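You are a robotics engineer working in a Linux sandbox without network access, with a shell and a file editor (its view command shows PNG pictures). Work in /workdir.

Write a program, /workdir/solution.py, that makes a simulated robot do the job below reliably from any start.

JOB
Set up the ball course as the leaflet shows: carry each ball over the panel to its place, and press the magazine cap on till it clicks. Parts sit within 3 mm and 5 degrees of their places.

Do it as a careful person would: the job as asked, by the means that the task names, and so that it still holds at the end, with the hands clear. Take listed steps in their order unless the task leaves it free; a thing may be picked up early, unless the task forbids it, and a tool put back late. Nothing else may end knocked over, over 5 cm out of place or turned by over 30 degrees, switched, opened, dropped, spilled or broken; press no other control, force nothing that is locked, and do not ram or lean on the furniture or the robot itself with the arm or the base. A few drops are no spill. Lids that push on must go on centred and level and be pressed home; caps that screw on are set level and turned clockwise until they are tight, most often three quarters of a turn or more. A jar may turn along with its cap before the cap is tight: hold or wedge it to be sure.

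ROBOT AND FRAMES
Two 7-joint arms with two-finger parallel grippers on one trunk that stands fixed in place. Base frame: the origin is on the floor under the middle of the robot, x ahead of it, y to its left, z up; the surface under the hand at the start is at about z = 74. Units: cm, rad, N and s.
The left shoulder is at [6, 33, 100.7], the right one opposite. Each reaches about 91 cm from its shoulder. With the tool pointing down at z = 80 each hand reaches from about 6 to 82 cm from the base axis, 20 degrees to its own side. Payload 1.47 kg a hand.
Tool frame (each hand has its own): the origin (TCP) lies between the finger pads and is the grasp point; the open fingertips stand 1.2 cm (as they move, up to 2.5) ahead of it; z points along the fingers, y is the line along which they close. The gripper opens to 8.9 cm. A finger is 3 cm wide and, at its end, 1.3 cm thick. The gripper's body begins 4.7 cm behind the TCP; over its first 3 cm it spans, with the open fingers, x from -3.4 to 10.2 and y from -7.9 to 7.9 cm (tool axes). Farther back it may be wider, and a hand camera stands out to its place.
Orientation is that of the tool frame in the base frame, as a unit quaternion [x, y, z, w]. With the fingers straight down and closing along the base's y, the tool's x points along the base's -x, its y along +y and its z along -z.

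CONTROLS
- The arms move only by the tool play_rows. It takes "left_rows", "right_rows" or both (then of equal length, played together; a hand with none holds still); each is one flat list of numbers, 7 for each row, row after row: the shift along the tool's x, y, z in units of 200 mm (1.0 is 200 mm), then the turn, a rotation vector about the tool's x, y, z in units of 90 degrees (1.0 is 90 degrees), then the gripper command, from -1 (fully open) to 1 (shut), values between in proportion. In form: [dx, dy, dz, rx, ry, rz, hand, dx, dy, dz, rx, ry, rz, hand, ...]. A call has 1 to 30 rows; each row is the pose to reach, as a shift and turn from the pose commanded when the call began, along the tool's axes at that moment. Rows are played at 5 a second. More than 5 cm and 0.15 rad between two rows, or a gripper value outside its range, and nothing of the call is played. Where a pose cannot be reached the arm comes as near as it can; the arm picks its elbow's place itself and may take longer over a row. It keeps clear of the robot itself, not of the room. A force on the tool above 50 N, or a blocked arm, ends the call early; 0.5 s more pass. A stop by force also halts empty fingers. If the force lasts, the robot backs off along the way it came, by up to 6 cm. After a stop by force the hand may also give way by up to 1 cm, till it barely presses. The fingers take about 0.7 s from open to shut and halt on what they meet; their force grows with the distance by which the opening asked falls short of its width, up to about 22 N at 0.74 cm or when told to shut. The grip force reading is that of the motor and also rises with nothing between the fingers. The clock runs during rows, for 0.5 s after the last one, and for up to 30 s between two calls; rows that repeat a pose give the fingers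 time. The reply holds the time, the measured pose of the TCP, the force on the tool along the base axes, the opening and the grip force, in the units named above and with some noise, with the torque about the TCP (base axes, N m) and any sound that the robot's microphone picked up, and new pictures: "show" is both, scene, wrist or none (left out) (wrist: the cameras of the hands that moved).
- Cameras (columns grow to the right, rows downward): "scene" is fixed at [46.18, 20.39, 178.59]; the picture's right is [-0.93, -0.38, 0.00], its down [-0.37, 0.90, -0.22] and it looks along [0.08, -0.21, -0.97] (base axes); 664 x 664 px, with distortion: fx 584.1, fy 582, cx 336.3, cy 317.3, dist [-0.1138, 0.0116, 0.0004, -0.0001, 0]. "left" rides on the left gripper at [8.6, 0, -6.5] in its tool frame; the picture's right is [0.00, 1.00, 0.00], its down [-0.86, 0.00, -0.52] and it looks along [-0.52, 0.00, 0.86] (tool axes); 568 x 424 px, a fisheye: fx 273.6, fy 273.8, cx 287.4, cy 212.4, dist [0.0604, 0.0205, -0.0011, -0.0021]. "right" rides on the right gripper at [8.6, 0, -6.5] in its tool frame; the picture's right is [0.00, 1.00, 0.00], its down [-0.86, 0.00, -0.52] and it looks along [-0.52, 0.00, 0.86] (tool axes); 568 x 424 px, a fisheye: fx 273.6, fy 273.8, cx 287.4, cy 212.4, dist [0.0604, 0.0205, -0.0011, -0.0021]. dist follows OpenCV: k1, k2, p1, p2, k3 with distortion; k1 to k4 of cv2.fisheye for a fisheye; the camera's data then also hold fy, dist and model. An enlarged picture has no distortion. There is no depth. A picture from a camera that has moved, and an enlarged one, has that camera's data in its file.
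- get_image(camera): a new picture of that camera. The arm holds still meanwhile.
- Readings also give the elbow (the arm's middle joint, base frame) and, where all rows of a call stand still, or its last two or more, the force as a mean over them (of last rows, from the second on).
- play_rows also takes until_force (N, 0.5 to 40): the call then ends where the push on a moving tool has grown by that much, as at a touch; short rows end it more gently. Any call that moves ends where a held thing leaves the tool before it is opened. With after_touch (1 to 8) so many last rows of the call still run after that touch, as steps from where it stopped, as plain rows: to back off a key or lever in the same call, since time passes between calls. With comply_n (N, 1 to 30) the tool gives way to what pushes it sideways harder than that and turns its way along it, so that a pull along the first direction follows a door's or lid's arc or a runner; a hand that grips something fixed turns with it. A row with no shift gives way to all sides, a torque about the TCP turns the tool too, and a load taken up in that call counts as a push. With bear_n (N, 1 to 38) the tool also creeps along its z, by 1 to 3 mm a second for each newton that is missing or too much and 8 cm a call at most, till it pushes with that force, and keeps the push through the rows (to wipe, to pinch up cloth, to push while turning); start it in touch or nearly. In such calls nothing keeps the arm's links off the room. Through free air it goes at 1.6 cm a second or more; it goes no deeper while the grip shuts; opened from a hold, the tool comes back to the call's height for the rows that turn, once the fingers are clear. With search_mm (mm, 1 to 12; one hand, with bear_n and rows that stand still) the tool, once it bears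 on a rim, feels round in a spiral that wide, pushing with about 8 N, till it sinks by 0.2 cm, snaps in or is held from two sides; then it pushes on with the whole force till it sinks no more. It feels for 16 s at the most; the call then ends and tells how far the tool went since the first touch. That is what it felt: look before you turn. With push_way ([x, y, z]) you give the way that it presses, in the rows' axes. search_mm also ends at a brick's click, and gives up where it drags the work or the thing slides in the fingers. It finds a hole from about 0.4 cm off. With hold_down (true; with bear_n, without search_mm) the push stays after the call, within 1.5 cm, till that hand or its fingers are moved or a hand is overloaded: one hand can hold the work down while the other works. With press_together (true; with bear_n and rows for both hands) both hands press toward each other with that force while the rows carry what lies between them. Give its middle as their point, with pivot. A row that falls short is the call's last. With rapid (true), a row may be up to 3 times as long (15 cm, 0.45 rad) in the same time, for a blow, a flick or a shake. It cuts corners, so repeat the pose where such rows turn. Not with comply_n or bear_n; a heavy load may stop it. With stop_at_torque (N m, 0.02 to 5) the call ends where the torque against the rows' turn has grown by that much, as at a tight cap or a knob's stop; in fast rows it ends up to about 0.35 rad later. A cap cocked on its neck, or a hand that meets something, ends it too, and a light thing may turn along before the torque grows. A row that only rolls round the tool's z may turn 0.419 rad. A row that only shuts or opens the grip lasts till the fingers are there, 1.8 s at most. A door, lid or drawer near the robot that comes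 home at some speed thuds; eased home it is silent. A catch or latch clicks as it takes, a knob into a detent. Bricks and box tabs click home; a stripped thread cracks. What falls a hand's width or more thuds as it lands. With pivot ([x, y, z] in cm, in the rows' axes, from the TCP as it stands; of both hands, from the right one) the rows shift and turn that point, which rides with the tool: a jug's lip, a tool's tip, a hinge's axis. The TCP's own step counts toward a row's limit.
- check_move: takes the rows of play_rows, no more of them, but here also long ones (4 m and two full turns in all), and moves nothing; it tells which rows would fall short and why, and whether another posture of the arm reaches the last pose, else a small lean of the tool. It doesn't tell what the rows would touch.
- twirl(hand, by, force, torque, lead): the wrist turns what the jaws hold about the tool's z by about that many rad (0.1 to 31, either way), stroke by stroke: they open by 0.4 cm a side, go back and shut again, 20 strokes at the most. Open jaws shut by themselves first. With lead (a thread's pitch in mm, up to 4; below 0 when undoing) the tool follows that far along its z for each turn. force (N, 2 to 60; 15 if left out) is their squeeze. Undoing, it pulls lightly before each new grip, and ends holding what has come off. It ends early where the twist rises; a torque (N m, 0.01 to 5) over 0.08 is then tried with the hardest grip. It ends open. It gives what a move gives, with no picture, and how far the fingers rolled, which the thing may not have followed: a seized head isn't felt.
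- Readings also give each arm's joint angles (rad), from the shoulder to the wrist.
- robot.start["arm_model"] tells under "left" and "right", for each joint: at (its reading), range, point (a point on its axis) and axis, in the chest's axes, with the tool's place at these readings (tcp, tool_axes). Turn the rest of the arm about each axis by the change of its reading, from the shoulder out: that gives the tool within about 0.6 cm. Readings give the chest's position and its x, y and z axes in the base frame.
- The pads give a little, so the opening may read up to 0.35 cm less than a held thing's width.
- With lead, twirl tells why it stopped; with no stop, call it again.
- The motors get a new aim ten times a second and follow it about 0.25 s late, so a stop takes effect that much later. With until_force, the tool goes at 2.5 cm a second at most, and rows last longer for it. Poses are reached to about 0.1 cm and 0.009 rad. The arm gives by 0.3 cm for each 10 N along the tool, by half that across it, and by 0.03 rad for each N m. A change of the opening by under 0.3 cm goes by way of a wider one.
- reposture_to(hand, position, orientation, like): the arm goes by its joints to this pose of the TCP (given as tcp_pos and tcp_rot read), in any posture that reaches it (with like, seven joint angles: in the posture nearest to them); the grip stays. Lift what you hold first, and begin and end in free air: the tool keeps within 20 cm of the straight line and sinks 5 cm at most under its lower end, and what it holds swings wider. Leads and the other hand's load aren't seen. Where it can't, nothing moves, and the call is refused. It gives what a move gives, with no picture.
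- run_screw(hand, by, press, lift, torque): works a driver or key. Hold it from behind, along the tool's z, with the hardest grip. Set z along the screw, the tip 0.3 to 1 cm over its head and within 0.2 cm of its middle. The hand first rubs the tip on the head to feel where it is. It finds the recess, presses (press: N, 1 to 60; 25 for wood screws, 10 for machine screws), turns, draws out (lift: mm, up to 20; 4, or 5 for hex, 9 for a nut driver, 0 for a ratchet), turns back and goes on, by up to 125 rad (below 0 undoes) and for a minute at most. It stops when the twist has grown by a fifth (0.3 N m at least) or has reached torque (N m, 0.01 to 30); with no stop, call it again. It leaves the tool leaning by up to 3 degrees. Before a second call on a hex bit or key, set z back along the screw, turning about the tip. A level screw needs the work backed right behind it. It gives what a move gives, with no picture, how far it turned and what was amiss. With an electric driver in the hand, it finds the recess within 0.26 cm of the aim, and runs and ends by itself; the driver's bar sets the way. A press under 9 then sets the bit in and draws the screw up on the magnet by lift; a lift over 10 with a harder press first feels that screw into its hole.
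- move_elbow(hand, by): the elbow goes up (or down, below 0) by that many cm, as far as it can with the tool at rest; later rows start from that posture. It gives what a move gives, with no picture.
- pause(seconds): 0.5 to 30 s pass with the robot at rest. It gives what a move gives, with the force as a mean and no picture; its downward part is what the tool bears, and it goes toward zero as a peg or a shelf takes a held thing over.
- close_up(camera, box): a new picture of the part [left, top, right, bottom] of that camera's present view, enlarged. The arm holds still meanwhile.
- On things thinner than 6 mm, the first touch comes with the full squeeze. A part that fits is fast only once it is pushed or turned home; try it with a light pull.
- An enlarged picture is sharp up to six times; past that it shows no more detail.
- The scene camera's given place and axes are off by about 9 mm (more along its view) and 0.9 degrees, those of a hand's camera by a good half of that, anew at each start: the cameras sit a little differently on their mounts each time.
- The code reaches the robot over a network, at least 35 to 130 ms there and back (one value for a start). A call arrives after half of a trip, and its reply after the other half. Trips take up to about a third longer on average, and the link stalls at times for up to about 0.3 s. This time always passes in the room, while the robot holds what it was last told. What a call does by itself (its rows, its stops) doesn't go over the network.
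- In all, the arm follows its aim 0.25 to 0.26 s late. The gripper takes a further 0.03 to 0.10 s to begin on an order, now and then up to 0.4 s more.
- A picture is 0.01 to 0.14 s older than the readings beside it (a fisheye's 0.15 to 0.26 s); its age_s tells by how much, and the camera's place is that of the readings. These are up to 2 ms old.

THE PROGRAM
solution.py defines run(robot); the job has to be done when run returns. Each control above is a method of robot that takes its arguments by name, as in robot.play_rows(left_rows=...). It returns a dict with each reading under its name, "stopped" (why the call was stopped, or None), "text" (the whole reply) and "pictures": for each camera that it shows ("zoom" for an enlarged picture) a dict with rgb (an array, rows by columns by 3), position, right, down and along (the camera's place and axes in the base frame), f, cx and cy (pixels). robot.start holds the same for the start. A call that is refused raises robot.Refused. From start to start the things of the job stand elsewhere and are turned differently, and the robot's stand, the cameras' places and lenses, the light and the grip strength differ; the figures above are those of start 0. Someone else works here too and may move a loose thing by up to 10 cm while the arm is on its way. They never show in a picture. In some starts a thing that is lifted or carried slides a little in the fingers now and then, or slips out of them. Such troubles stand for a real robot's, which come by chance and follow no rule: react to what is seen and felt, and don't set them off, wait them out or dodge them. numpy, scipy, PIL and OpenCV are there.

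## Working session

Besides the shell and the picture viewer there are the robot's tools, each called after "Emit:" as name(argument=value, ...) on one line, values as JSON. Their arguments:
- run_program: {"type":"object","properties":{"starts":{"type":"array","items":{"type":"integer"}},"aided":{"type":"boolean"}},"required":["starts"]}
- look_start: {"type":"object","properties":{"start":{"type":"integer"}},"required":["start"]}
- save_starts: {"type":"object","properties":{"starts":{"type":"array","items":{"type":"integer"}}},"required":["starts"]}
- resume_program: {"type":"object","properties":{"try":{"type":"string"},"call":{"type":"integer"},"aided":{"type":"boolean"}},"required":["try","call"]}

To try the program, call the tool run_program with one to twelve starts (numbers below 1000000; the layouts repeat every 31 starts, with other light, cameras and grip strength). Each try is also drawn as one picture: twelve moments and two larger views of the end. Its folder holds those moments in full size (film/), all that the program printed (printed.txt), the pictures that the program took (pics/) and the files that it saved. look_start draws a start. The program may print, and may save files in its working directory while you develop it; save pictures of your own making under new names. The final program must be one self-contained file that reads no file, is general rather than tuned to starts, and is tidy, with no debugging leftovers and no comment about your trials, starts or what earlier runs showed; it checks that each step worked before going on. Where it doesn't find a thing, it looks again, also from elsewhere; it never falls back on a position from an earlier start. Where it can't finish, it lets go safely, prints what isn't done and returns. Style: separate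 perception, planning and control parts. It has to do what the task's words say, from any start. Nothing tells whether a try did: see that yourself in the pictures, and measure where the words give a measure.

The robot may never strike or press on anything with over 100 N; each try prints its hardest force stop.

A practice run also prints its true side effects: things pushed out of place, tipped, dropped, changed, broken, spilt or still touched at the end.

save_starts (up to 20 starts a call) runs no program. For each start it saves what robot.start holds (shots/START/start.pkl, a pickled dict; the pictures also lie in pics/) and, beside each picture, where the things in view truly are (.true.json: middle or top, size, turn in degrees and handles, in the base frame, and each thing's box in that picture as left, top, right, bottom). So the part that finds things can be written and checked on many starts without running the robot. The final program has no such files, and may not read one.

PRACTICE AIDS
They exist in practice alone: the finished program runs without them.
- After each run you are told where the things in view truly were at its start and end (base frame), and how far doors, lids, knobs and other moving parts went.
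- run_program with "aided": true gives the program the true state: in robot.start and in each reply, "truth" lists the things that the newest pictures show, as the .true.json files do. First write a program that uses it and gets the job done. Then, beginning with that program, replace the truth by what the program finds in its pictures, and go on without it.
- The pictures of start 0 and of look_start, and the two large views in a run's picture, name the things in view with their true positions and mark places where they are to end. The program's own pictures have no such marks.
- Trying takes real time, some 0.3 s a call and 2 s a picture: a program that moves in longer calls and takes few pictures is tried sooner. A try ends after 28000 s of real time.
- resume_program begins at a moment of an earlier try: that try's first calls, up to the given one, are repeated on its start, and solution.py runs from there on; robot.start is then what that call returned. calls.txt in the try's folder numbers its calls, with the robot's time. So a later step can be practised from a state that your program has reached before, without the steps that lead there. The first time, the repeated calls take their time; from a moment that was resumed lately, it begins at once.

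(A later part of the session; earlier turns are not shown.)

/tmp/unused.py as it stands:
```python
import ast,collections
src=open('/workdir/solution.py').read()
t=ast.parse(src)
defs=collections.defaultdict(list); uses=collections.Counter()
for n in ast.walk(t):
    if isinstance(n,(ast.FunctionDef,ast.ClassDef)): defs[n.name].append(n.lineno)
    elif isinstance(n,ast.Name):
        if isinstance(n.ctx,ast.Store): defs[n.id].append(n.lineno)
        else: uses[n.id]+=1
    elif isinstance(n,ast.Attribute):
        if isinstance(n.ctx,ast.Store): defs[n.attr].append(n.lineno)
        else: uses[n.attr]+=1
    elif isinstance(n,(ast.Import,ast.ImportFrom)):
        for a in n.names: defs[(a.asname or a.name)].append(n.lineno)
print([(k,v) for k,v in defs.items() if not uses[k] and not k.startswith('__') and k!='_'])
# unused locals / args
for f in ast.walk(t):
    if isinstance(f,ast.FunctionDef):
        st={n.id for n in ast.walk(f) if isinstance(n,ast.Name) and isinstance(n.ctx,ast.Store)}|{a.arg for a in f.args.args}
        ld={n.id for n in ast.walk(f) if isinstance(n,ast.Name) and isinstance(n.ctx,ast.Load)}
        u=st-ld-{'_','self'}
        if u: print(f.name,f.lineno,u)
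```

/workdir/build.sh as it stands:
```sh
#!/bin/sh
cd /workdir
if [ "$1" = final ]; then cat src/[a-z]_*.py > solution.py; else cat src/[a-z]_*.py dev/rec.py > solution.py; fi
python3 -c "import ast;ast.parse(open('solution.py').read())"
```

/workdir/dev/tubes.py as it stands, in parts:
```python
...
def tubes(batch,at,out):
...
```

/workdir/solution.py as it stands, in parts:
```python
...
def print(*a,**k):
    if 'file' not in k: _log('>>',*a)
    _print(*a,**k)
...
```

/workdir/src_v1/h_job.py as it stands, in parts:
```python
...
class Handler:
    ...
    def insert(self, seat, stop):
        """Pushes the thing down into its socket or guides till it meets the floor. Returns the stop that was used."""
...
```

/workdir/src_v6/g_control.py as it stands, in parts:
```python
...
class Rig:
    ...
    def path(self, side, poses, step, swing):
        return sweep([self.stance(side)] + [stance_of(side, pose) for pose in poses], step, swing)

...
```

```bash
cd /workdir; grep -E ">>|PLAN|CLEAR|CANNOT|MOVED|TRUE slide" runs/054_start383/dev.log | cut -c1-220 | head -70; echo ------; grep -E ">>|PLAN|CLEAR|CANNOT|MOVED|TRUE slide" runs/054_start388/dev.log | cut -c1-220 | head -50
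```

```text
 22  23 PLAN hurdle plate left 0.3 gap 2.00 [ 49.  22.  83. -88.  -0.  -0.] [66. 10. 85.  0.  0. -0.]
 35  68    TRUE slide hurdle plate [-33.5  62.1 129.2] tilt 106 at [44.5, 22.6, 75.4] open 0.0
 35  68 >> Setback: the hurdle plate slipped out of the fingers.
 54  91 PLAN hurdle plate left 5.2 gap 0.24 [ 44.  18.  77. -89.   1.  17.] [ 51.   0. 101.   0.  -0.   0.]
 54  91 PLAN hurdle plate right 5.3 gap 0.24 [ 44.  18.  77.  91.  -1. -17.] [ 41.   0. 101.   0.  -0.   0.]
 54  91 PLAN hurdle plate left 5.2 gap 0.24 [ 44.  18.  77. -89.   1.  17.] [ 51.   0. 101.   0.  -0.   0.]
 64 135 >> Setback: the fingers did not close on the hurdle plate.
 83 159 PLAN hurdle plate left 2.9 gap 0.98 [ 45.  18.  77. -87.   2.  15.] [ 51.   0. 101.   0.  -0.   0.]
 83 159 PLAN hurdle plate right 2.9 gap 0.98 [ 45.  18.  77.  93.  -2. -15.] [ 41.   0. 101.   0.  -0.   0.]
 83 159 PLAN hurdle plate left 2.9 gap 0.98 [ 45.  18.  77. -87.   2.  15.] [ 51.   0. 101.   0.  -0.   0.]
 94 204 >> Setback: the fingers did not close on the hurdle plate.
113 229 PLAN hurdle plate left 3.1 gap 0.96 [ 47.  17.  77. -78.   4.  18.] [ 51.   0. 101.   0.  -0.   0.]
113 229 PLAN hurdle plate right 3.3 gap 0.96 [ 47.  17.  77. 102.  -4. -18.] [ 41.   0. 101.   0.  -0.   0.]
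113 229 PLAN hurdle plate left 3.1 gap 0.96 [ 47.  17.  77. -78.   4.  18.] [ 51.   0. 101.   0.  -0.   0.]
135 300    TRUE slide hurdle plate [66.1 -0.3 30.6] tilt 45 at [46.1, -0.8, 100.3] open 0.61
151 326 PLAN tube left 0.0 gap 2.00 [71. 35. 85. -0.  0.  0.] [ 66.  22.  89. -10.   0.  -0.]
165 347    TRUE slide tube [-1.3 -0.1  1.7] tilt 1 at [65.3, 21.5, 88.9] open 4.66
182 366 PLAN black ball left 1.9 gap 2.00 [ 45. -25.  77. -60.  12.   0.] [66. 22. 93.  0. -0.  0.]
196 393    TRUE slide black ball [-0.4 -0.2 -3. ] tilt 12 at [65.5, 20.2, 95.2] open 3.75
205 405 PLAN white ball right 3.3 gap 2.00 [ 65. -35.  77.   0.  -0.   0.] [65. 21. 92. 40. 40.  0.]
219 430    TRUE slide white ball [-0.4 -0.1 -1.9] tilt 40 at [65.8, 15.7, 95.1] open 3.77
230 443 PLAN red ball left 1.3 gap 2.00 [ 45. -16.  77. -50.  -0.   0.] [66. 22. 93.  0. -0.  0.]
244 470    TRUE slide red ball [-0.1 -0.5 -2. ] tilt 1 at [65.5, 21.7, 94.9] open 3.76
253 481 PLAN cap left 0.5 gap 1.90 [70. 44. 77. 10. -0. -0.] [66. 22. 92.  0. -0.  0.]
279 519 PLAN short stand left 0.0 gap 2.00 [58. 30. 81. -0.  0.  0.] [ 62.  -1.  85. -30.   0.  -0.]
310 563 PLAN tall stand right 0.8 gap 2.00 [ 56.   2.  85. -10.  14.  -0.] [69. -1. 89. 30. 14. -0.]
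325 584    TRUE slide tall stand [-144.8   72.   131.1] tilt 86 at [61.4, -12.4, 76.3] open 0.0
325 584 >> Setback: the tall stand slipped out of the fingers.
344 608 PLAN tall stand right 3.2 gap 1.04 [ 62. -17.  78. -66.  -2.  -0.] [69. -2. 88. 70. 80. -0.]
355 652    TRUE slide tall stand [-0.4 -0.6  2.7] tilt 79 at [59.6, -13.2, 78.8] open 4.15
373 680 PLAN orange ball right 1.1 gap 2.00 [45.  3. 77. 40. -0.  0.] [61. -1. 87. 20.  0. -0.]
377 687   CANNOT right [45.  3. 77. 40. -0.  0.]
377 687 >> BEYOND place
382 697 >> UNWIND right [ 0.03 -0.31 -0.02  1.71 -0.01  0.8   0.01]
399 725 PLAN green ball right 2.1 gap 2.00 [ 75. -19.  77.   0.  12.   0.] [69. -1. 91. 30. 12.  0.]
438 780 >> The ball course is set up.
438 780 >> real 1250 cpu 234
------
 22  25 PLAN hurdle plate right 0.0 gap 2.00 [38.  5. 83. 79. -0.  0.] [56.  0. 85.  0.  0. -0.]
 51  95 PLAN tube left 0.0 gap 2.00 [42. 34. 85.  0. -0.  0.] [ 56.  12.  89. -20.   0.  -0.]
 81 138 PLAN black ball right 1.4 gap 2.00 [ 44. -16.  77.  10.  -0.   0.] [55. 11. 93. 40.  6. -0.]
102 178 PLAN white ball right 2.5 gap 0.77 [ 46. -31.  78.  -0.  -0.   0.] [55. 11. 93. 40.  6. -0.]
125 219 PLAN red ball right 1.7 gap 1.90 [71. -5. 77. 30. 12.  0.] [55. 11. 93. 40.  6. -0.]
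146 254 PLAN cap left 2.8 gap 0.61 [ 50.  22.  77. -90.  -8.   0.] [ 55.  12.  92. -20.  -8.   0.]
169 305    TRUE slide cap [-2.7 -0.  -7.7] tilt 0 at [55.5, 11.5, 89.9] open 5.47
173 308 PLAN short stand left 0.3 gap 2.00 [ 70.  10.  81. -20.   0.   0.] [ 52. -11.  85. -50.   0.  -0.]
183 322 PLAN short stand left 0.3 gap 2.00 [ 70.  10.  81. -20.   0.   0.] [ 52. -11.  85. -50.   0.  -0.]
189 324 MOVED [short stand]
189 324 PLAN short stand NONE
189 324 >> Setback: no hand can take the short stand to its place.
208 351 CLEAR short stand [37.18 36.02 74.76]
208 351 PLAN short stand left 9.4 gap 0.42 [ 66.  -0.  80. -21.  -0.  13.] [ 42.  36.  80. -90.  -0.  13.]
238 424 PLAN short stand left 2.2 gap 1.45 [43. 36. 77.  0. -7. -0.] [ 51. -11.  84. -10.  70.  -0.]
269 474 PLAN tall stand left 0.6 gap 2.00 [53. 31. 85. -0.  7.  0.] [ 59. -11.  89. -40.   7.  -0.]
302 524 PLAN orange ball right 1.2 gap 1.88 [ 69. -12.  77.  20.  -0.   0.] [ 51. -11.  87.  20.   0.  -0.]
325 565 PLAN green ball right 1.2 gap 1.84 [37. -6. 77. 50. -0.  0.] [ 59. -11.  91.  20.   0.  -0.]
364 618 >> The ball course is set up.
364 618 >> real 1160 cpu 223
```

```bash
cd /workdir; ./build.sh final; wc -l solution.py; awk 'length>120' solution.py; python3 /tmp/unused.py; cp solution.py solution_v3_final.py; grep -nE "truth|open\(|pickle|dev\.log|TODO|XXX" solution.py | head; python3 -c "import solution; print('ok')"
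```

```text
2257 solution.py
[]
outline 370 {'eye'}
ok
```

```bash
cd /workdir; sed -n 360,385p solution.py; grep -n "def outline" solution.py; grep -n "outline(" solution.py
```

```text
    def outline(self, eye):
        return join([end_silhouette(self.RADIUS - 0.05, self.HEIGHT - 0.05, 1, eye, "blue", 60),
                     end_silhouette(self.RADIUS, 0.05, -1, eye, "blue", 60),
                     flanks(self.RADIUS, (0.3, 1.5), eye, "blue", 4)])


class CapRim(Thing):
    """The edge round the hollow in the cap's underside."""

    def outline(self, eye):
        return ring(2.42, 0 * Z, "black")


class Tube(Thing):
    name = "tube"
    RADIUS, HEIGHT, BAND, width = 2.34, 12.2, (10.2, 11.0), 4.68
    solids, round_about = cylinder(RADIUS, (0, HEIGHT)), [2]
    marks = [("azure", 1.0, RADIUS * spokes(16) + 10.6 * Z),
             ("azure", -0.5, on_axis([3, 5])),
             ("beige", 0.7, on_axis(np.arange(2, 9))),
             ("beige", -0.5, np.vstack([5.5 * spokes(8) + 3 * Z, 5.5 * spokes(8) + 7 * Z]))]
    rests, trials = [[Pose()], turned(Pose((-HEIGHT / 2, 0, RADIUS), turn(Y, 90)))], 12

    def outline(self, eye):
        return join([ring(self.RADIUS + 0.02, self.BAND[0] * Z, "blue", 0, -1),
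191:def outline(point, tangent, outward, colour):
309:    def outline(self, eye):
347:    def outline(self, eye):
361:    def outline(self, eye):
370:    def outline(self, eye):
384:    def outline(self, eye):
409:    def outline(self, eye):
429:    def outline(self, eye):
446:    def outline(self, eye):
459:    def outline(self, eye):
471:    def outline(self, eye):
488:    def outline(self, eye):
191:def outline(point, tangent, outward, colour):
205:    return outline(centre + radius * radial, np.cross(Z, radial), out * radial + up * Z, colour)
210:    return outline(a + np.outer((np.arange(count) + 0.5) / count, b - a), unit(b - a), outward, colour)
249:    `solids` is the room it takes and `cover` the part of that which hides its own edges. `outline(eye)` gives
309:    def outline(self, eye):
347:    def outline(self, eye):
361:    def outline(self, eye):
370:    def outline(self, eye):
384:    def outline(self, eye):
409:    def outline(self, eye):
429:    def outline(self, eye):
446:    def outline(self, eye):
459:    def outline(self, eye):
471:    def outline(self, eye):
488:    def outline(self, eye):
646:    edges = thing.outline(eye)
925:        return len(edges.point) > 0.6 * len(thing.outline(pose.inverse()(view.pose.p)).point)
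```

Emit:
run_program(starts=[394,395,396,397,398,399,400,401,402,403,404,405], aided=false)

```text
start 394: the program ran to its end; ended at 822 s after 424 calls; force stops 0; side effects: none; picture: runs/055_start394/film.png
truly, at the start (base frame, cm): magazine tube middle [62.0, 22.5, 80.1], turned 61.0 degrees; tall ball stand middle [47.3, 39.2, 79.4], turned 13.0 degrees; short ball stand middle [63.9, 13.4, 77.4], turned -23.0 degrees; hurdle plate middle [35.7, 10.2, 79.0], turned -100.0 degrees; practice ball middle [60.4, -6.3, 75.9], turned 99.0 degrees; practice ball middle [39.8, -0.4, 75.9], turned -167.0 degrees; practice ball middle [31.6, -6.0, 75.9], turned 148.0 degrees; practice ball middle [53.9, -39.9, 75.9], turned -135.0 degrees; practice ball middle [31.5, -13.3, 75.9], turned 116.0 degrees; magazine cap middle [62.3, 3.5, 74.9], turned 147.0 degrees; ball rack middle [46.5, -23.5, 74.5], turned -90.0 degrees; parts rack middle [37.0, 17.1, 75.3], turned -100.0 degrees
truly, at the end (base frame, cm): magazine tube middle [50.5, 16.6, 83.7], turned 51.0 degrees; tall ball stand middle [54.5, -6.0, 82.8], turned -180.0 degrees; short ball stand middle [46.5, -5.9, 80.8], turned -43.0 degrees; hurdle plate middle [50.6, 5.1, 81.2], turned -180.0 degrees; practice ball middle [50.6, 16.5, 79.5], turned 73.0 degrees; practice ball middle [50.3, 16.6, 83.3], turned 161.0 degrees; practice ball middle [54.5, -6.0, 89.6], turned -104.0 degrees; practice ball middle [46.5, -5.9, 85.6], turned 105.0 degrees; magazine cap middle [50.5, 16.6, 89.9], turned 117.0 degrees
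Setback: the tall stand slipped out of the fingers.
Setback: the tall stand slipped out of the fingers.
The ball course is set up.

start 395: the program ran to its end; ended at 491 s after 312 calls; force stops 0; side effects: none; picture: runs/055_start395/film.png
truly, at the start (base frame, cm): magazine tube middle [54.2, 46.9, 80.1], turned 17.0 degrees; tall ball stand middle [74.0, 28.3, 79.4], turned -46.0 degrees; short ball stand middle [44.3, 41.3, 77.4], turned 93.0 degrees; hurdle plate middle [46.9, 16.8, 79.0], turned -90.0 degrees; practice ball middle [69.8, -29.0, 75.9], turned -165.0 degrees; practice ball middle [48.6, 5.0, 75.9], turned -137.0 degrees; practice ball middle [50.9, -33.2, 75.9], turned 100.0 degrees; practice ball middle [46.3, -16.3, 75.9], turned 115.0 degrees; practice ball middle [55.4, 7.2, 75.9], turned -161.0 degrees; magazine cap middle [62.9, 40.1, 74.9], turned -136.0 degrees; parts rack middle [46.9, 23.8, 75.3], turned -90.0 degrees; ball rack middle [61.5, -18.5, 74.5], turned -90.0 degrees
truly, at the end (base frame, cm): magazine tube middle [65.5, 21.6, 83.7], turned -16.0 degrees; tall ball stand middle [69.5, -1.0, 82.8], turned -85.0 degrees; short ball stand middle [61.5, -1.0, 80.8], turned 53.0 degrees; hurdle plate middle [65.6, 10.1, 81.2], turned 0.0 degrees; practice ball middle [65.4, 21.4, 79.5], turned 152.0 degrees; practice ball middle [65.5, 21.7, 83.3], turned -136.0 degrees; practice ball middle [69.5, -1.0, 89.6], turned 126.0 degrees; practice ball middle [61.5, -1.0, 85.6], turned -121.0 degrees; magazine cap middle [65.5, 21.6, 89.9], turned -175.0 degrees
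The ball course is set up.

start 396: the program ran to its end; ended at 458 s after 288 calls; force stops 0; side effects: none; picture: runs/055_start396/film.png
truly, at the start (base frame, cm): magazine tube middle [64.8, 24.2, 80.1], turned 140.0 degrees; tall ball stand middle [46.1, 6.1, 79.4], turned -87.0 degrees; short ball stand middle [64.7, 0.8, 77.4], turned 40.0 degrees; hurdle plate middle [36.0, 4.6, 79.0], turned -90.0 degrees; practice ball middle [67.6, -6.8, 75.9], turned 173.0 degrees; practice ball middle [40.0, -39.0, 75.9], turned -32.0 degrees; practice ball middle [35.5, -10.0, 75.9], turned -66.0 degrees; practice ball middle [34.4, -21.9, 75.9], turned 156.0 degrees; practice ball middle [49.4, -44.1, 75.9], turned -55.0 degrees; magazine cap middle [44.2, 17.3, 74.9], turned -162.0 degrees; parts rack middle [36.0, 11.6, 75.3], turned -90.0 degrees; ball rack middle [51.5, -28.5, 74.5], turned -90.0 degrees
truly, at the end (base frame, cm): magazine tube middle [55.5, 11.6, 83.7], turned 130.0 degrees; tall ball stand middle [59.5, -10.9, 82.8], turned -137.0 degrees; short ball stand middle [51.5, -11.0, 80.8], turned -11.0 degrees; hurdle plate middle [55.5, 0.1, 81.2], turned -180.0 degrees; practice ball middle [55.4, 11.7, 79.5], turned -127.0 degrees; practice ball middle [55.5, 11.4, 83.3], turned -10.0 degrees; practice ball middle [59.5, -10.9, 89.6], turned 176.0 degrees; practice ball middle [51.5, -11.0, 85.6], turned -5.0 degrees; magazine cap middle [55.5, 11.6, 89.9], turned 178.0 degrees
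The ball course is set up.

start 397: the program ran to its end; ended at 579 s after 358 calls; force stops 0; side effects: none; picture: runs/055_start397/film.png
truly, at the start (base frame, cm): magazine tube middle [61.4, 35.7, 80.1], turned -121.0 degrees; tall ball stand middle [75.0, 15.7, 79.4], turned 57.0 degrees; short ball stand middle [48.7, -7.5, 77.4], turned -87.0 degrees; hurdle plate middle [53.0, 9.8, 79.0], turned -84.0 degrees; practice ball middle [47.8, -26.3, 75.9], turned 153.0 degrees; practice ball middle [79.5, -28.1, 75.9], turned -65.0 degrees; practice ball middle [48.3, -15.6, 75.9], turned -114.0 degrees; practice ball middle [46.6, -33.0, 75.9], turned -21.0 degrees; practice ball middle [71.2, -40.0, 75.9], turned 167.0 degrees; magazine cap middle [79.2, -2.8, 74.9], turned -178.0 degrees; parts rack middle [52.3, 16.8, 75.3], turned -84.0 degrees; ball rack middle [61.5, -28.5, 74.5], turned -90.0 degrees
truly, at the end (base frame, cm): magazine tube middle [65.5, 11.5, 83.7], turned -141.0 degrees; tall ball stand middle [69.5, -11.0, 82.8], turned 106.0 degrees; short ball stand middle [61.5, -11.0, 80.8], turned -98.0 degrees; hurdle plate middle [65.6, 0.1, 81.2], turned 180.0 degrees; practice ball middle [65.4, 11.6, 79.5], turned -171.0 degrees; practice ball middle [65.7, 11.5, 83.3], turned -21.0 degrees; practice ball middle [69.5, -11.0, 89.6], turned -1.0 degrees; practice ball middle [61.5, -11.0, 85.6], turned -143.0 degrees; magazine cap middle [65.5, 11.5, 89.9], turned -149.0 degrees
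Setback: the tube slipped out of the fingers.
The ball course is set up.

start 398: the program ran to its end; ended at 524 s after 333 calls; force stops 0; side effects: none; picture: runs/055_start398/film.png
truly, at the start (base frame, cm): magazine tube middle [60.5, 22.8, 80.1], turned -59.0 degrees; tall ball stand middle [39.5, 10.2, 79.4], turned 178.0 degrees; short ball stand middle [49.2, 28.1, 77.4], turned 49.0 degrees; hurdle plate middle [33.0, 1.4, 79.0], turned -86.0 degrees; practice ball middle [39.4, -11.9, 75.9], turned -151.0 degrees; practice ball middle [32.8, -22.4, 75.9], turned 95.0 degrees; practice ball middle [40.3, -18.5, 75.9], turned 1.0 degrees; practice ball middle [49.9, -44.2, 75.9], turned -54.0 degrees; practice ball middle [63.0, -34.2, 75.9], turned 30.0 degrees; magazine cap middle [32.2, 27.5, 74.9], turned 61.0 degrees; parts rack middle [32.6, 8.4, 75.3], turned -86.0 degrees; ball rack middle [46.5, -33.5, 74.5], turned -90.0 degrees
truly, at the end (base frame, cm): magazine tube middle [50.5, 6.5, 83.7], turned -79.0 degrees; tall ball stand middle [54.5, -16.0, 82.8], turned 113.0 degrees; short ball stand middle [46.5, -16.0, 80.8], turned 9.0 degrees; hurdle plate middle [50.6, -5.0, 81.2], turned -180.0 degrees; practice ball middle [50.6, 6.5, 79.5], turned -118.0 degrees; practice ball middle [50.4, 6.5, 83.3], turned 94.0 degrees; practice ball middle [50.6, 6.6, 87.1], turned 32.0 degrees; practice ball middle [54.5, -16.0, 89.6], turned 27.0 degrees; practice ball middle [46.5, -16.0, 85.6], turned 51.0 degrees; magazine cap middle [50.5, 6.5, 89.9], turned 71.0 degrees; ball rack middle [46.5, -33.5, 74.5], turned -90.0 degrees
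Setback: the tall stand slipped out of the fingers.
The ball course is set up.

start 399: the program ran to its end; ended at 490 s after 308 calls; force stops 0; side effects: none; picture: runs/055_start399/film.png
truly, at the start (base frame, cm): magazine tube middle [55.9, 28.0, 80.1], turned -161.0 degrees; tall ball stand middle [66.2, 27.9, 79.4], turned 48.0 degrees; short ball stand middle [67.0, 19.5, 75.5], turned 93.0 degrees; hurdle plate middle [42.9, 7.5, 79.0], turned -90.0 degrees; practice ball middle [71.8, -18.1, 75.9], turned -78.0 degrees; practice ball middle [68.3, -9.4, 75.9], turned -167.0 degrees; practice ball middle [43.9, -8.7, 75.9], turned -71.0 degrees; practice ball middle [37.4, -10.6, 75.9], turned -115.0 degrees; practice ball middle [58.9, -34.8, 75.9], turned 18.0 degrees; magazine cap middle [49.6, 42.2, 74.9], turned 131.0 degrees; ball rack middle [51.5, -23.5, 74.5], turned -90.0 degrees; parts rack middle [43.0, 14.5, 75.3], turned -90.0 degrees
truly, at the end (base frame, cm): magazine tube middle [55.5, 16.5, 83.7], turned -171.0 degrees; tall ball stand middle [59.5, -5.9, 82.8], turned 9.0 degrees; short ball stand middle [51.5, -6.0, 80.8], turned 79.0 degrees; hurdle plate middle [55.6, 5.0, 81.2], turned 180.0 degrees; practice ball middle [55.4, 16.7, 79.5], turned -48.0 degrees; practice ball middle [55.4, 16.4, 83.3], turned -169.0 degrees; practice ball middle [59.5, -5.9, 89.6], turned -132.0 degrees; practice ball middle [51.5, -6.0, 85.6], turned 117.0 degrees; magazine cap middle [55.5, 16.5, 89.9], turned 93.0 degrees
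The ball course is set up.

start 400: the program ran to its end; ended at 570 s after 326 calls; force stops 0; side effects: none; picture: runs/055_start400/film.png
truly, at the start (base frame, cm): magazine tube middle [61.3, 21.3, 80.1], turned -67.0 degrees; tall ball stand middle [30.5, -11.7, 79.4], turned 116.0 degrees; short ball stand middle [49.4, 32.1, 77.4], turned 7.0 degrees; hurdle plate middle [36.1, 4.4, 79.0], turned -89.0 degrees; practice ball middle [34.3, -13.1, 75.9], turned -9.0 degrees; practice ball middle [40.3, -9.0, 75.9], turned 103.0 degrees; practice ball middle [68.2, -26.6, 75.9], turned -132.0 degrees; practice ball middle [38.9, -16.0, 75.9], turned -123.0 degrees; practice ball middle [30.1, -30.4, 75.9], turned -102.0 degrees; magazine cap middle [61.6, -5.2, 74.9], turned 121.0 degrees; parts rack middle [35.9, 11.4, 75.3], turned -89.0 degrees; ball rack middle [46.5, -33.5, 74.5], turned -90.0 degrees
truly, at the end (base frame, cm): magazine tube middle [50.5, 6.5, 83.7], turned -87.0 degrees; tall ball stand middle [54.5, -16.0, 82.8], turned 86.0 degrees; short ball stand middle [46.5, -16.0, 80.8], turned 36.0 degrees; hurdle plate middle [50.6, -4.9, 81.2], turned -180.0 degrees; practice ball middle [50.6, 6.6, 79.5], turned 33.0 degrees; practice ball middle [50.4, 6.4, 83.3], turned 123.0 degrees; practice ball middle [50.6, 6.4, 87.1], turned -111.0 degrees; practice ball middle [54.5, -16.0, 89.6], turned -101.0 degrees; practice ball middle [46.5, -16.0, 85.6], turned -101.0 degrees; magazine cap middle [50.5, 6.5, 89.9], turned -138.0 degrees; ball rack middle [46.5, -33.5, 74.5], turned -90.0 degrees
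The ball course is set up.

start 401: the program ran to its end; ended at 530 s after 324 calls; force stops 0; side effects: none; picture: runs/055_start401/film.png
truly, at the start (base frame, cm): magazine tube middle [66.7, 17.7, 80.1], turned 19.0 degrees; tall ball stand middle [40.9, 2.4, 79.4], turned -167.0 degrees; short ball stand middle [31.6, 31.6, 77.4], turned 64.0 degrees; hurdle plate middle [33.0, 6.7, 79.0], turned -84.0 degrees; practice ball middle [46.8, -40.1, 75.9], turned 153.0 degrees; practice ball middle [40.0, -5.0, 75.9], turned -135.0 degrees; practice ball middle [66.4, -23.1, 75.9], turned 179.0 degrees; practice ball middle [59.2, -24.7, 75.9], turned 117.0 degrees; practice ball middle [35.1, -12.0, 75.9], turned 125.0 degrees; magazine cap middle [50.1, 34.3, 74.9], turned 167.0 degrees; parts rack middle [32.2, 13.7, 75.3], turned -84.0 degrees; ball rack middle [46.5, -28.5, 74.5], turned -90.0 degrees
truly, at the end (base frame, cm): magazine tube middle [50.4, 11.5, 83.7], turned 0.0 degrees; tall ball stand middle [54.5, -11.0, 82.8], turned 152.0 degrees; short ball stand middle [46.5, -11.0, 80.8], turned 13.0 degrees; hurdle plate middle [50.6, 0.0, 81.2], turned 0.0 degrees; practice ball middle [50.3, 11.4, 79.5], turned -95.0 degrees; practice ball middle [50.5, 11.6, 83.3], turned -77.0 degrees; practice ball middle [54.5, -11.0, 89.6], turned 137.0 degrees; practice ball middle [46.5, -11.0, 85.6], turned 125.0 degrees; magazine cap middle [50.4, 11.5, 89.9], turned 127.0 degrees; ball rack middle [46.5, -28.5, 74.5], turned -90.0 degrees
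The ball course is set up.

start 402: the program ran to its end; ended at 583 s after 298 calls; force stops 0; side effects: none; picture: runs/055_start402/film.png
truly, at the start (base frame, cm): magazine tube middle [73.2, 32.4, 80.1], turned 83.0 degrees; tall ball stand middle [77.4, 10.8, 79.4], turned 6.0 degrees; short ball stand middle [66.7, 38.9, 77.4], turned -2.0 degrees; hurdle plate middle [46.0, 16.7, 79.0], turned -88.0 degrees; practice ball middle [57.0, -22.9, 76.4], turned -117.0 degrees; practice ball middle [76.9, -15.3, 75.9], turned -122.0 degrees; practice ball middle [54.8, 0.5, 75.9], turned -161.0 degrees; practice ball middle [55.5, -9.6, 75.9], turned -92.0 degrees; practice ball middle [45.0, -29.3, 75.9], turned 60.0 degrees; magazine cap middle [55.9, 28.4, 74.9], turned 106.0 degrees; parts rack middle [45.7, 23.7, 75.3], turned -88.0 degrees; ball rack middle [60.8, -27.8, 74.5], turned -83.0 degrees
truly, at the end (base frame, cm): magazine tube middle [65.5, 16.6, 83.7], turned 65.0 degrees; tall ball stand middle [69.5, -6.0, 82.8], turned -4.0 degrees; short ball stand middle [61.5, -6.0, 80.8], turned -52.0 degrees; hurdle plate middle [65.5, 5.0, 81.2], turned 0.0 degrees; practice ball middle [65.6, 16.7, 79.5], turned -137.0 degrees; practice ball middle [65.4, 16.5, 83.3], turned 4.0 degrees; practice ball middle [69.5, -6.0, 89.6], turned -61.0 degrees; practice ball middle [61.5, -6.0, 85.6], turned 80.0 degrees; magazine cap middle [65.5, 16.6, 89.9], turned 105.0 degrees; parts rack middle [45.7, 23.7, 75.3], turned -88.0 degrees
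The ball course is set up.

start 403: the program ran to its end; ended at 457 s after 291 calls; force stops 0; side effects: none; picture: runs/055_start403/film.png
truly, at the start (base frame, cm): magazine tube middle [66.1, 31.1, 80.1], turned -91.0 degrees; tall ball stand middle [53.0, 34.3, 79.4], turned -29.0 degrees; short ball stand middle [53.6, 22.7, 75.5], turned 85.0 degrees; hurdle plate middle [47.5, 8.4, 79.0], turned -89.0 degrees; practice ball middle [47.4, -15.9, 75.9], turned 104.0 degrees; practice ball middle [83.4, -13.8, 75.9], turned -177.0 degrees; practice ball middle [54.9, -17.2, 75.9], turned 60.0 degrees; practice ball middle [48.0, -4.2, 75.9], turned 62.0 degrees; practice ball middle [60.7, -44.3, 75.9], turned 19.0 degrees; magazine cap middle [82.0, 22.3, 74.9], turned 174.0 degrees; parts rack middle [47.3, 15.4, 75.3], turned -89.0 degrees; ball rack middle [61.5, -28.5, 74.5], turned -90.0 degrees
truly, at the end (base frame, cm): magazine tube middle [65.5, 11.5, 83.7], turned -111.0 degrees; tall ball stand middle [69.5, -11.0, 82.8], turned -59.0 degrees; short ball stand middle [61.5, -11.0, 80.8], turned 104.0 degrees; hurdle plate middle [65.5, 0.0, 81.2], turned -180.0 degrees; practice ball middle [65.7, 11.6, 79.5], turned 114.0 degrees; practice ball middle [65.4, 11.4, 83.3], turned -155.0 degrees; practice ball middle [69.5, -11.0, 89.6], turned 42.0 degrees; practice ball middle [61.5, -11.0, 85.6], turned 48.0 degrees; magazine cap middle [65.5, 11.5, 89.9], turned 153.0 degrees
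The ball course is set up.

start 404: the program ran to its end; ended at 463 s after 291 calls; force stops 0; side effects: none; picture: runs/055_start404/film.png
truly, at the start (base frame, cm): magazine tube middle [78.4, 20.9, 80.1], turned 93.0 degrees; tall ball stand middle [58.5, 20.0, 79.4], turned 0.0 degrees; short ball stand middle [73.9, -0.2, 77.4], turned -23.0 degrees; hurdle plate middle [40.0, 4.8, 79.0], turned -97.0 degrees; practice ball middle [37.3, -22.8, 75.9], turned 115.0 degrees; practice ball middle [41.4, -7.3, 75.9], turned 67.0 degrees; practice ball middle [67.7, -18.8, 75.9], turned -108.0 degrees; practice ball middle [47.3, -32.7, 76.4], turned -32.0 degrees; practice ball middle [45.6, -47.0, 75.9], turned 47.0 degrees; magazine cap middle [56.0, 28.1, 74.9], turned 147.0 degrees; parts rack middle [40.9, 11.7, 75.3], turned -97.0 degrees; ball rack middle [52.7, -32.6, 74.5], turned -93.0 degrees
truly, at the end (base frame, cm): magazine tube middle [55.5, 6.6, 83.7], turned 71.0 degrees; tall ball stand middle [59.5, -16.0, 82.8], turned -30.0 degrees; short ball stand middle [51.5, -16.0, 80.8], turned -33.0 degrees; hurdle plate middle [55.6, -5.0, 81.2], turned 180.0 degrees; practice ball middle [55.5, 6.7, 79.5], turned 125.0 degrees; practice ball middle [55.4, 6.4, 83.3], turned 68.0 degrees; practice ball middle [55.6, 6.6, 87.1], turned -88.0 degrees; practice ball middle [59.5, -16.0, 89.6], turned -11.0 degrees; practice ball middle [51.5, -16.0, 85.6], turned 98.0 degrees; magazine cap middle [55.5, 6.6, 89.9], turned 137.0 degrees; ball rack middle [52.7, -32.6, 74.5], turned -93.0 degrees
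The ball course is set up.

start 405: the program ran to its end; ended at 452 s after 285 calls; force stops 0; side effects: none; picture: runs/055_start405/film.png
truly, at the start (base frame, cm): magazine tube middle [71.0, 35.7, 80.1], turned -48.0 degrees; tall ball stand middle [67.8, 23.3, 79.4], turned -71.0 degrees; short ball stand middle [36.5, -14.5, 77.4], turned 28.0 degrees; hurdle plate middle [47.1, 13.0, 79.0], turned -90.0 degrees; practice ball middle [79.6, -13.5, 75.9], turned -167.0 degrees; practice ball middle [50.2, -10.4, 75.9], turned 29.0 degrees; practice ball middle [42.2, -26.4, 75.9], turned 44.0 degrees; practice ball middle [56.4, -23.5, 76.4], turned 11.0 degrees; practice ball middle [64.0, -37.1, 75.9], turned 30.0 degrees; magazine cap middle [58.1, 36.2, 74.9], turned 90.0 degrees; parts rack middle [47.0, 20.0, 75.3], turned -90.0 degrees; ball rack middle [56.5, -23.5, 74.5], turned -90.0 degrees
truly, at the end (base frame, cm): magazine tube middle [60.5, 16.5, 83.7], turned -68.0 degrees; tall ball stand middle [64.5, -5.9, 82.8], turned -31.0 degrees; short ball stand middle [56.5, -6.0, 80.8], turned 28.0 degrees; hurdle plate middle [60.6, 5.0, 81.2], turned 0.0 degrees; practice ball middle [60.4, 16.3, 79.5], turned -137.0 degrees; practice ball middle [60.5, 16.6, 83.3], turned -9.0 degrees; practice ball middle [64.5, -5.9, 89.6], turned -50.0 degrees; practice ball middle [56.5, -6.0, 85.6], turned 70.0 degrees; magazine cap middle [60.5, 16.5, 89.9], turned 59.0 degrees
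The ball course is set up.
```

```bash
cd /workdir; cat dev/tubes.py; cat > /tmp/a.py <<'E'
exec(open('/workdir/dev/common.py').read())
exec(open('/workdir/dev/tubes.py').read())
tubes('055',{394:(50.5,16.6),395:(65.5,21.6),396:(55.5,11.6),397:(65.5,11.5),398:(50.5,6.5),399:(55.5,16.5),400:(50.5,6.5),401:(50.4,11.5),402:(65.5,16.6),403:(65.5,11.5),404:(55.5,6.6),405:(60.5,16.5)},'/workdir/v/t055.png')
E
python3 -c "import sys;sys.path.insert(0,'.');exec(open('/tmp/a.py').read())"
```

```text
exec(open('/workdir/dev/common.py').read())
def tubes(batch,at,out):
    ims=[];tags=[]
    for n,(x,y) in at.items():
        d=f'/workdir/runs/{batch}_start{n}/pics/'
        js=sorted(glob.glob(d+'*.json'),key=lambda f:int(os.path.basename(f).split('_')[0]))[-9:-1]
        best=None
        for j in js:
            p=json.load(open(j));p['rgb']=cv2.imread(j[:-4]+'png')[...,::-1].copy()
            V=View(p,Camera('left'));c=np.array([x,y,84.5]);e=V.pose.p-c;dist=np.linalg.norm(e)
            px=V.project(c[None])[0]
            if not ((px>60)&(px<V.size-60)).all(): continue
            sc=np.hypot(*e[:2])/dist**1.3
            if best is None or sc>best[0]: best=sc,V,c,e,p
        _,V,c,e,p=best
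        r=unit(np.cross(Z,e));up=unit(np.cross(e,r))
        u,v=np.meshgrid(np.linspace(-6,6,240),np.linspace(8,-8,320))
        q=V.project((c+u[...,None]*r+v[...,None]*up).reshape(-1,3)).reshape(320,240,2).astype('f4')
        ims.append(cv2.remap(p['rgb'],q[...,0],q[...,1],cv2.INTER_CUBIC));tags.append(n)
    mont(ims,out,6,tags)
```

View /workdir/v/t055.png

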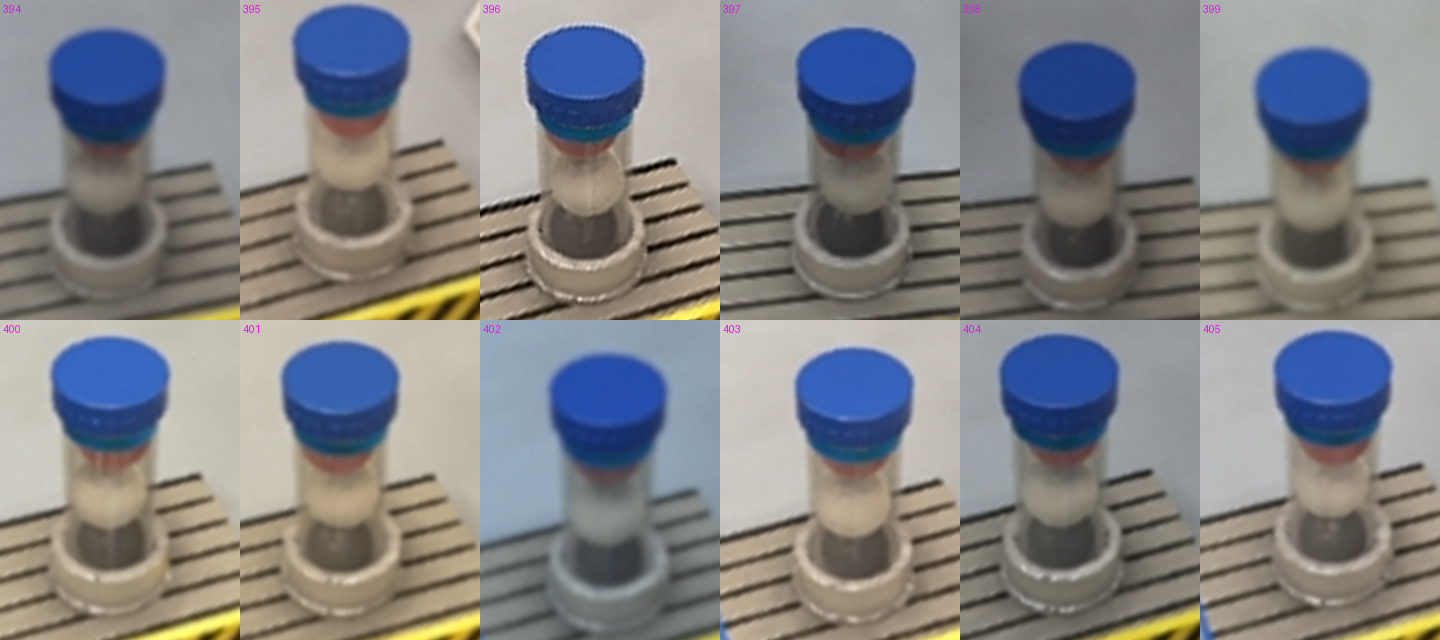

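View /workdir/runs/055_start394/film.png

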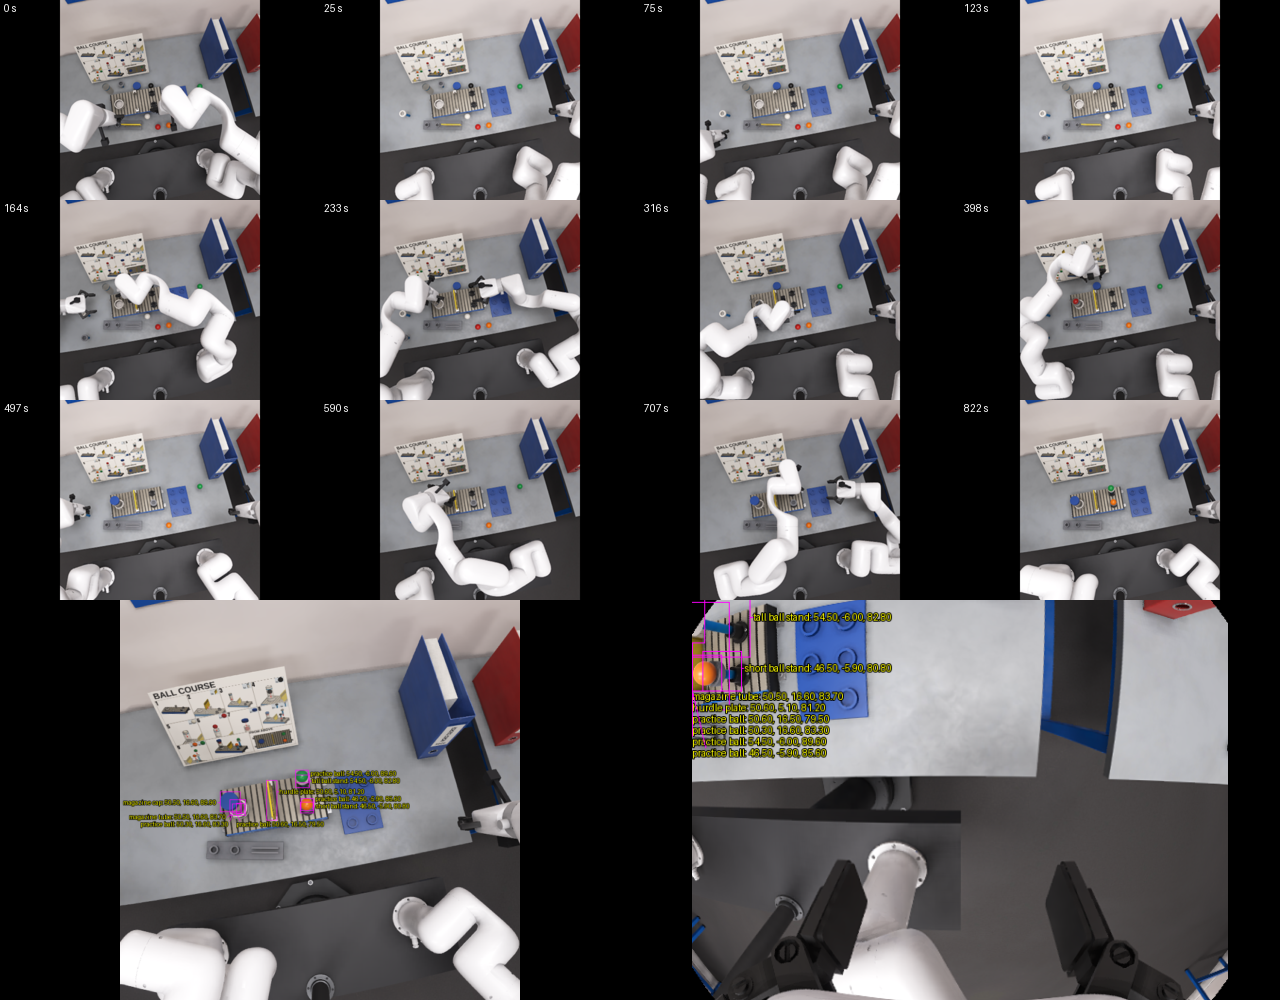

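```bash
cd /workdir; for n in $(seq 394 405); do echo -n "$n: "; grep -ciE "snap|click" runs/055_start$n/calls.txt; done; head -5 runs/055_start394/calls.txt | cut -c1-250
```

```text
394: 0
395: 0
396: 0
397: 0
398: 0
399: 0
400: 0
401: 0
402: 0
403: 0
404: 0
405: 0
1 2.4 s play_rows
2 5.4 s play_rows
3 7.3 s play_rows
4 7.4 s get_image
5 7.6 s get_image
```

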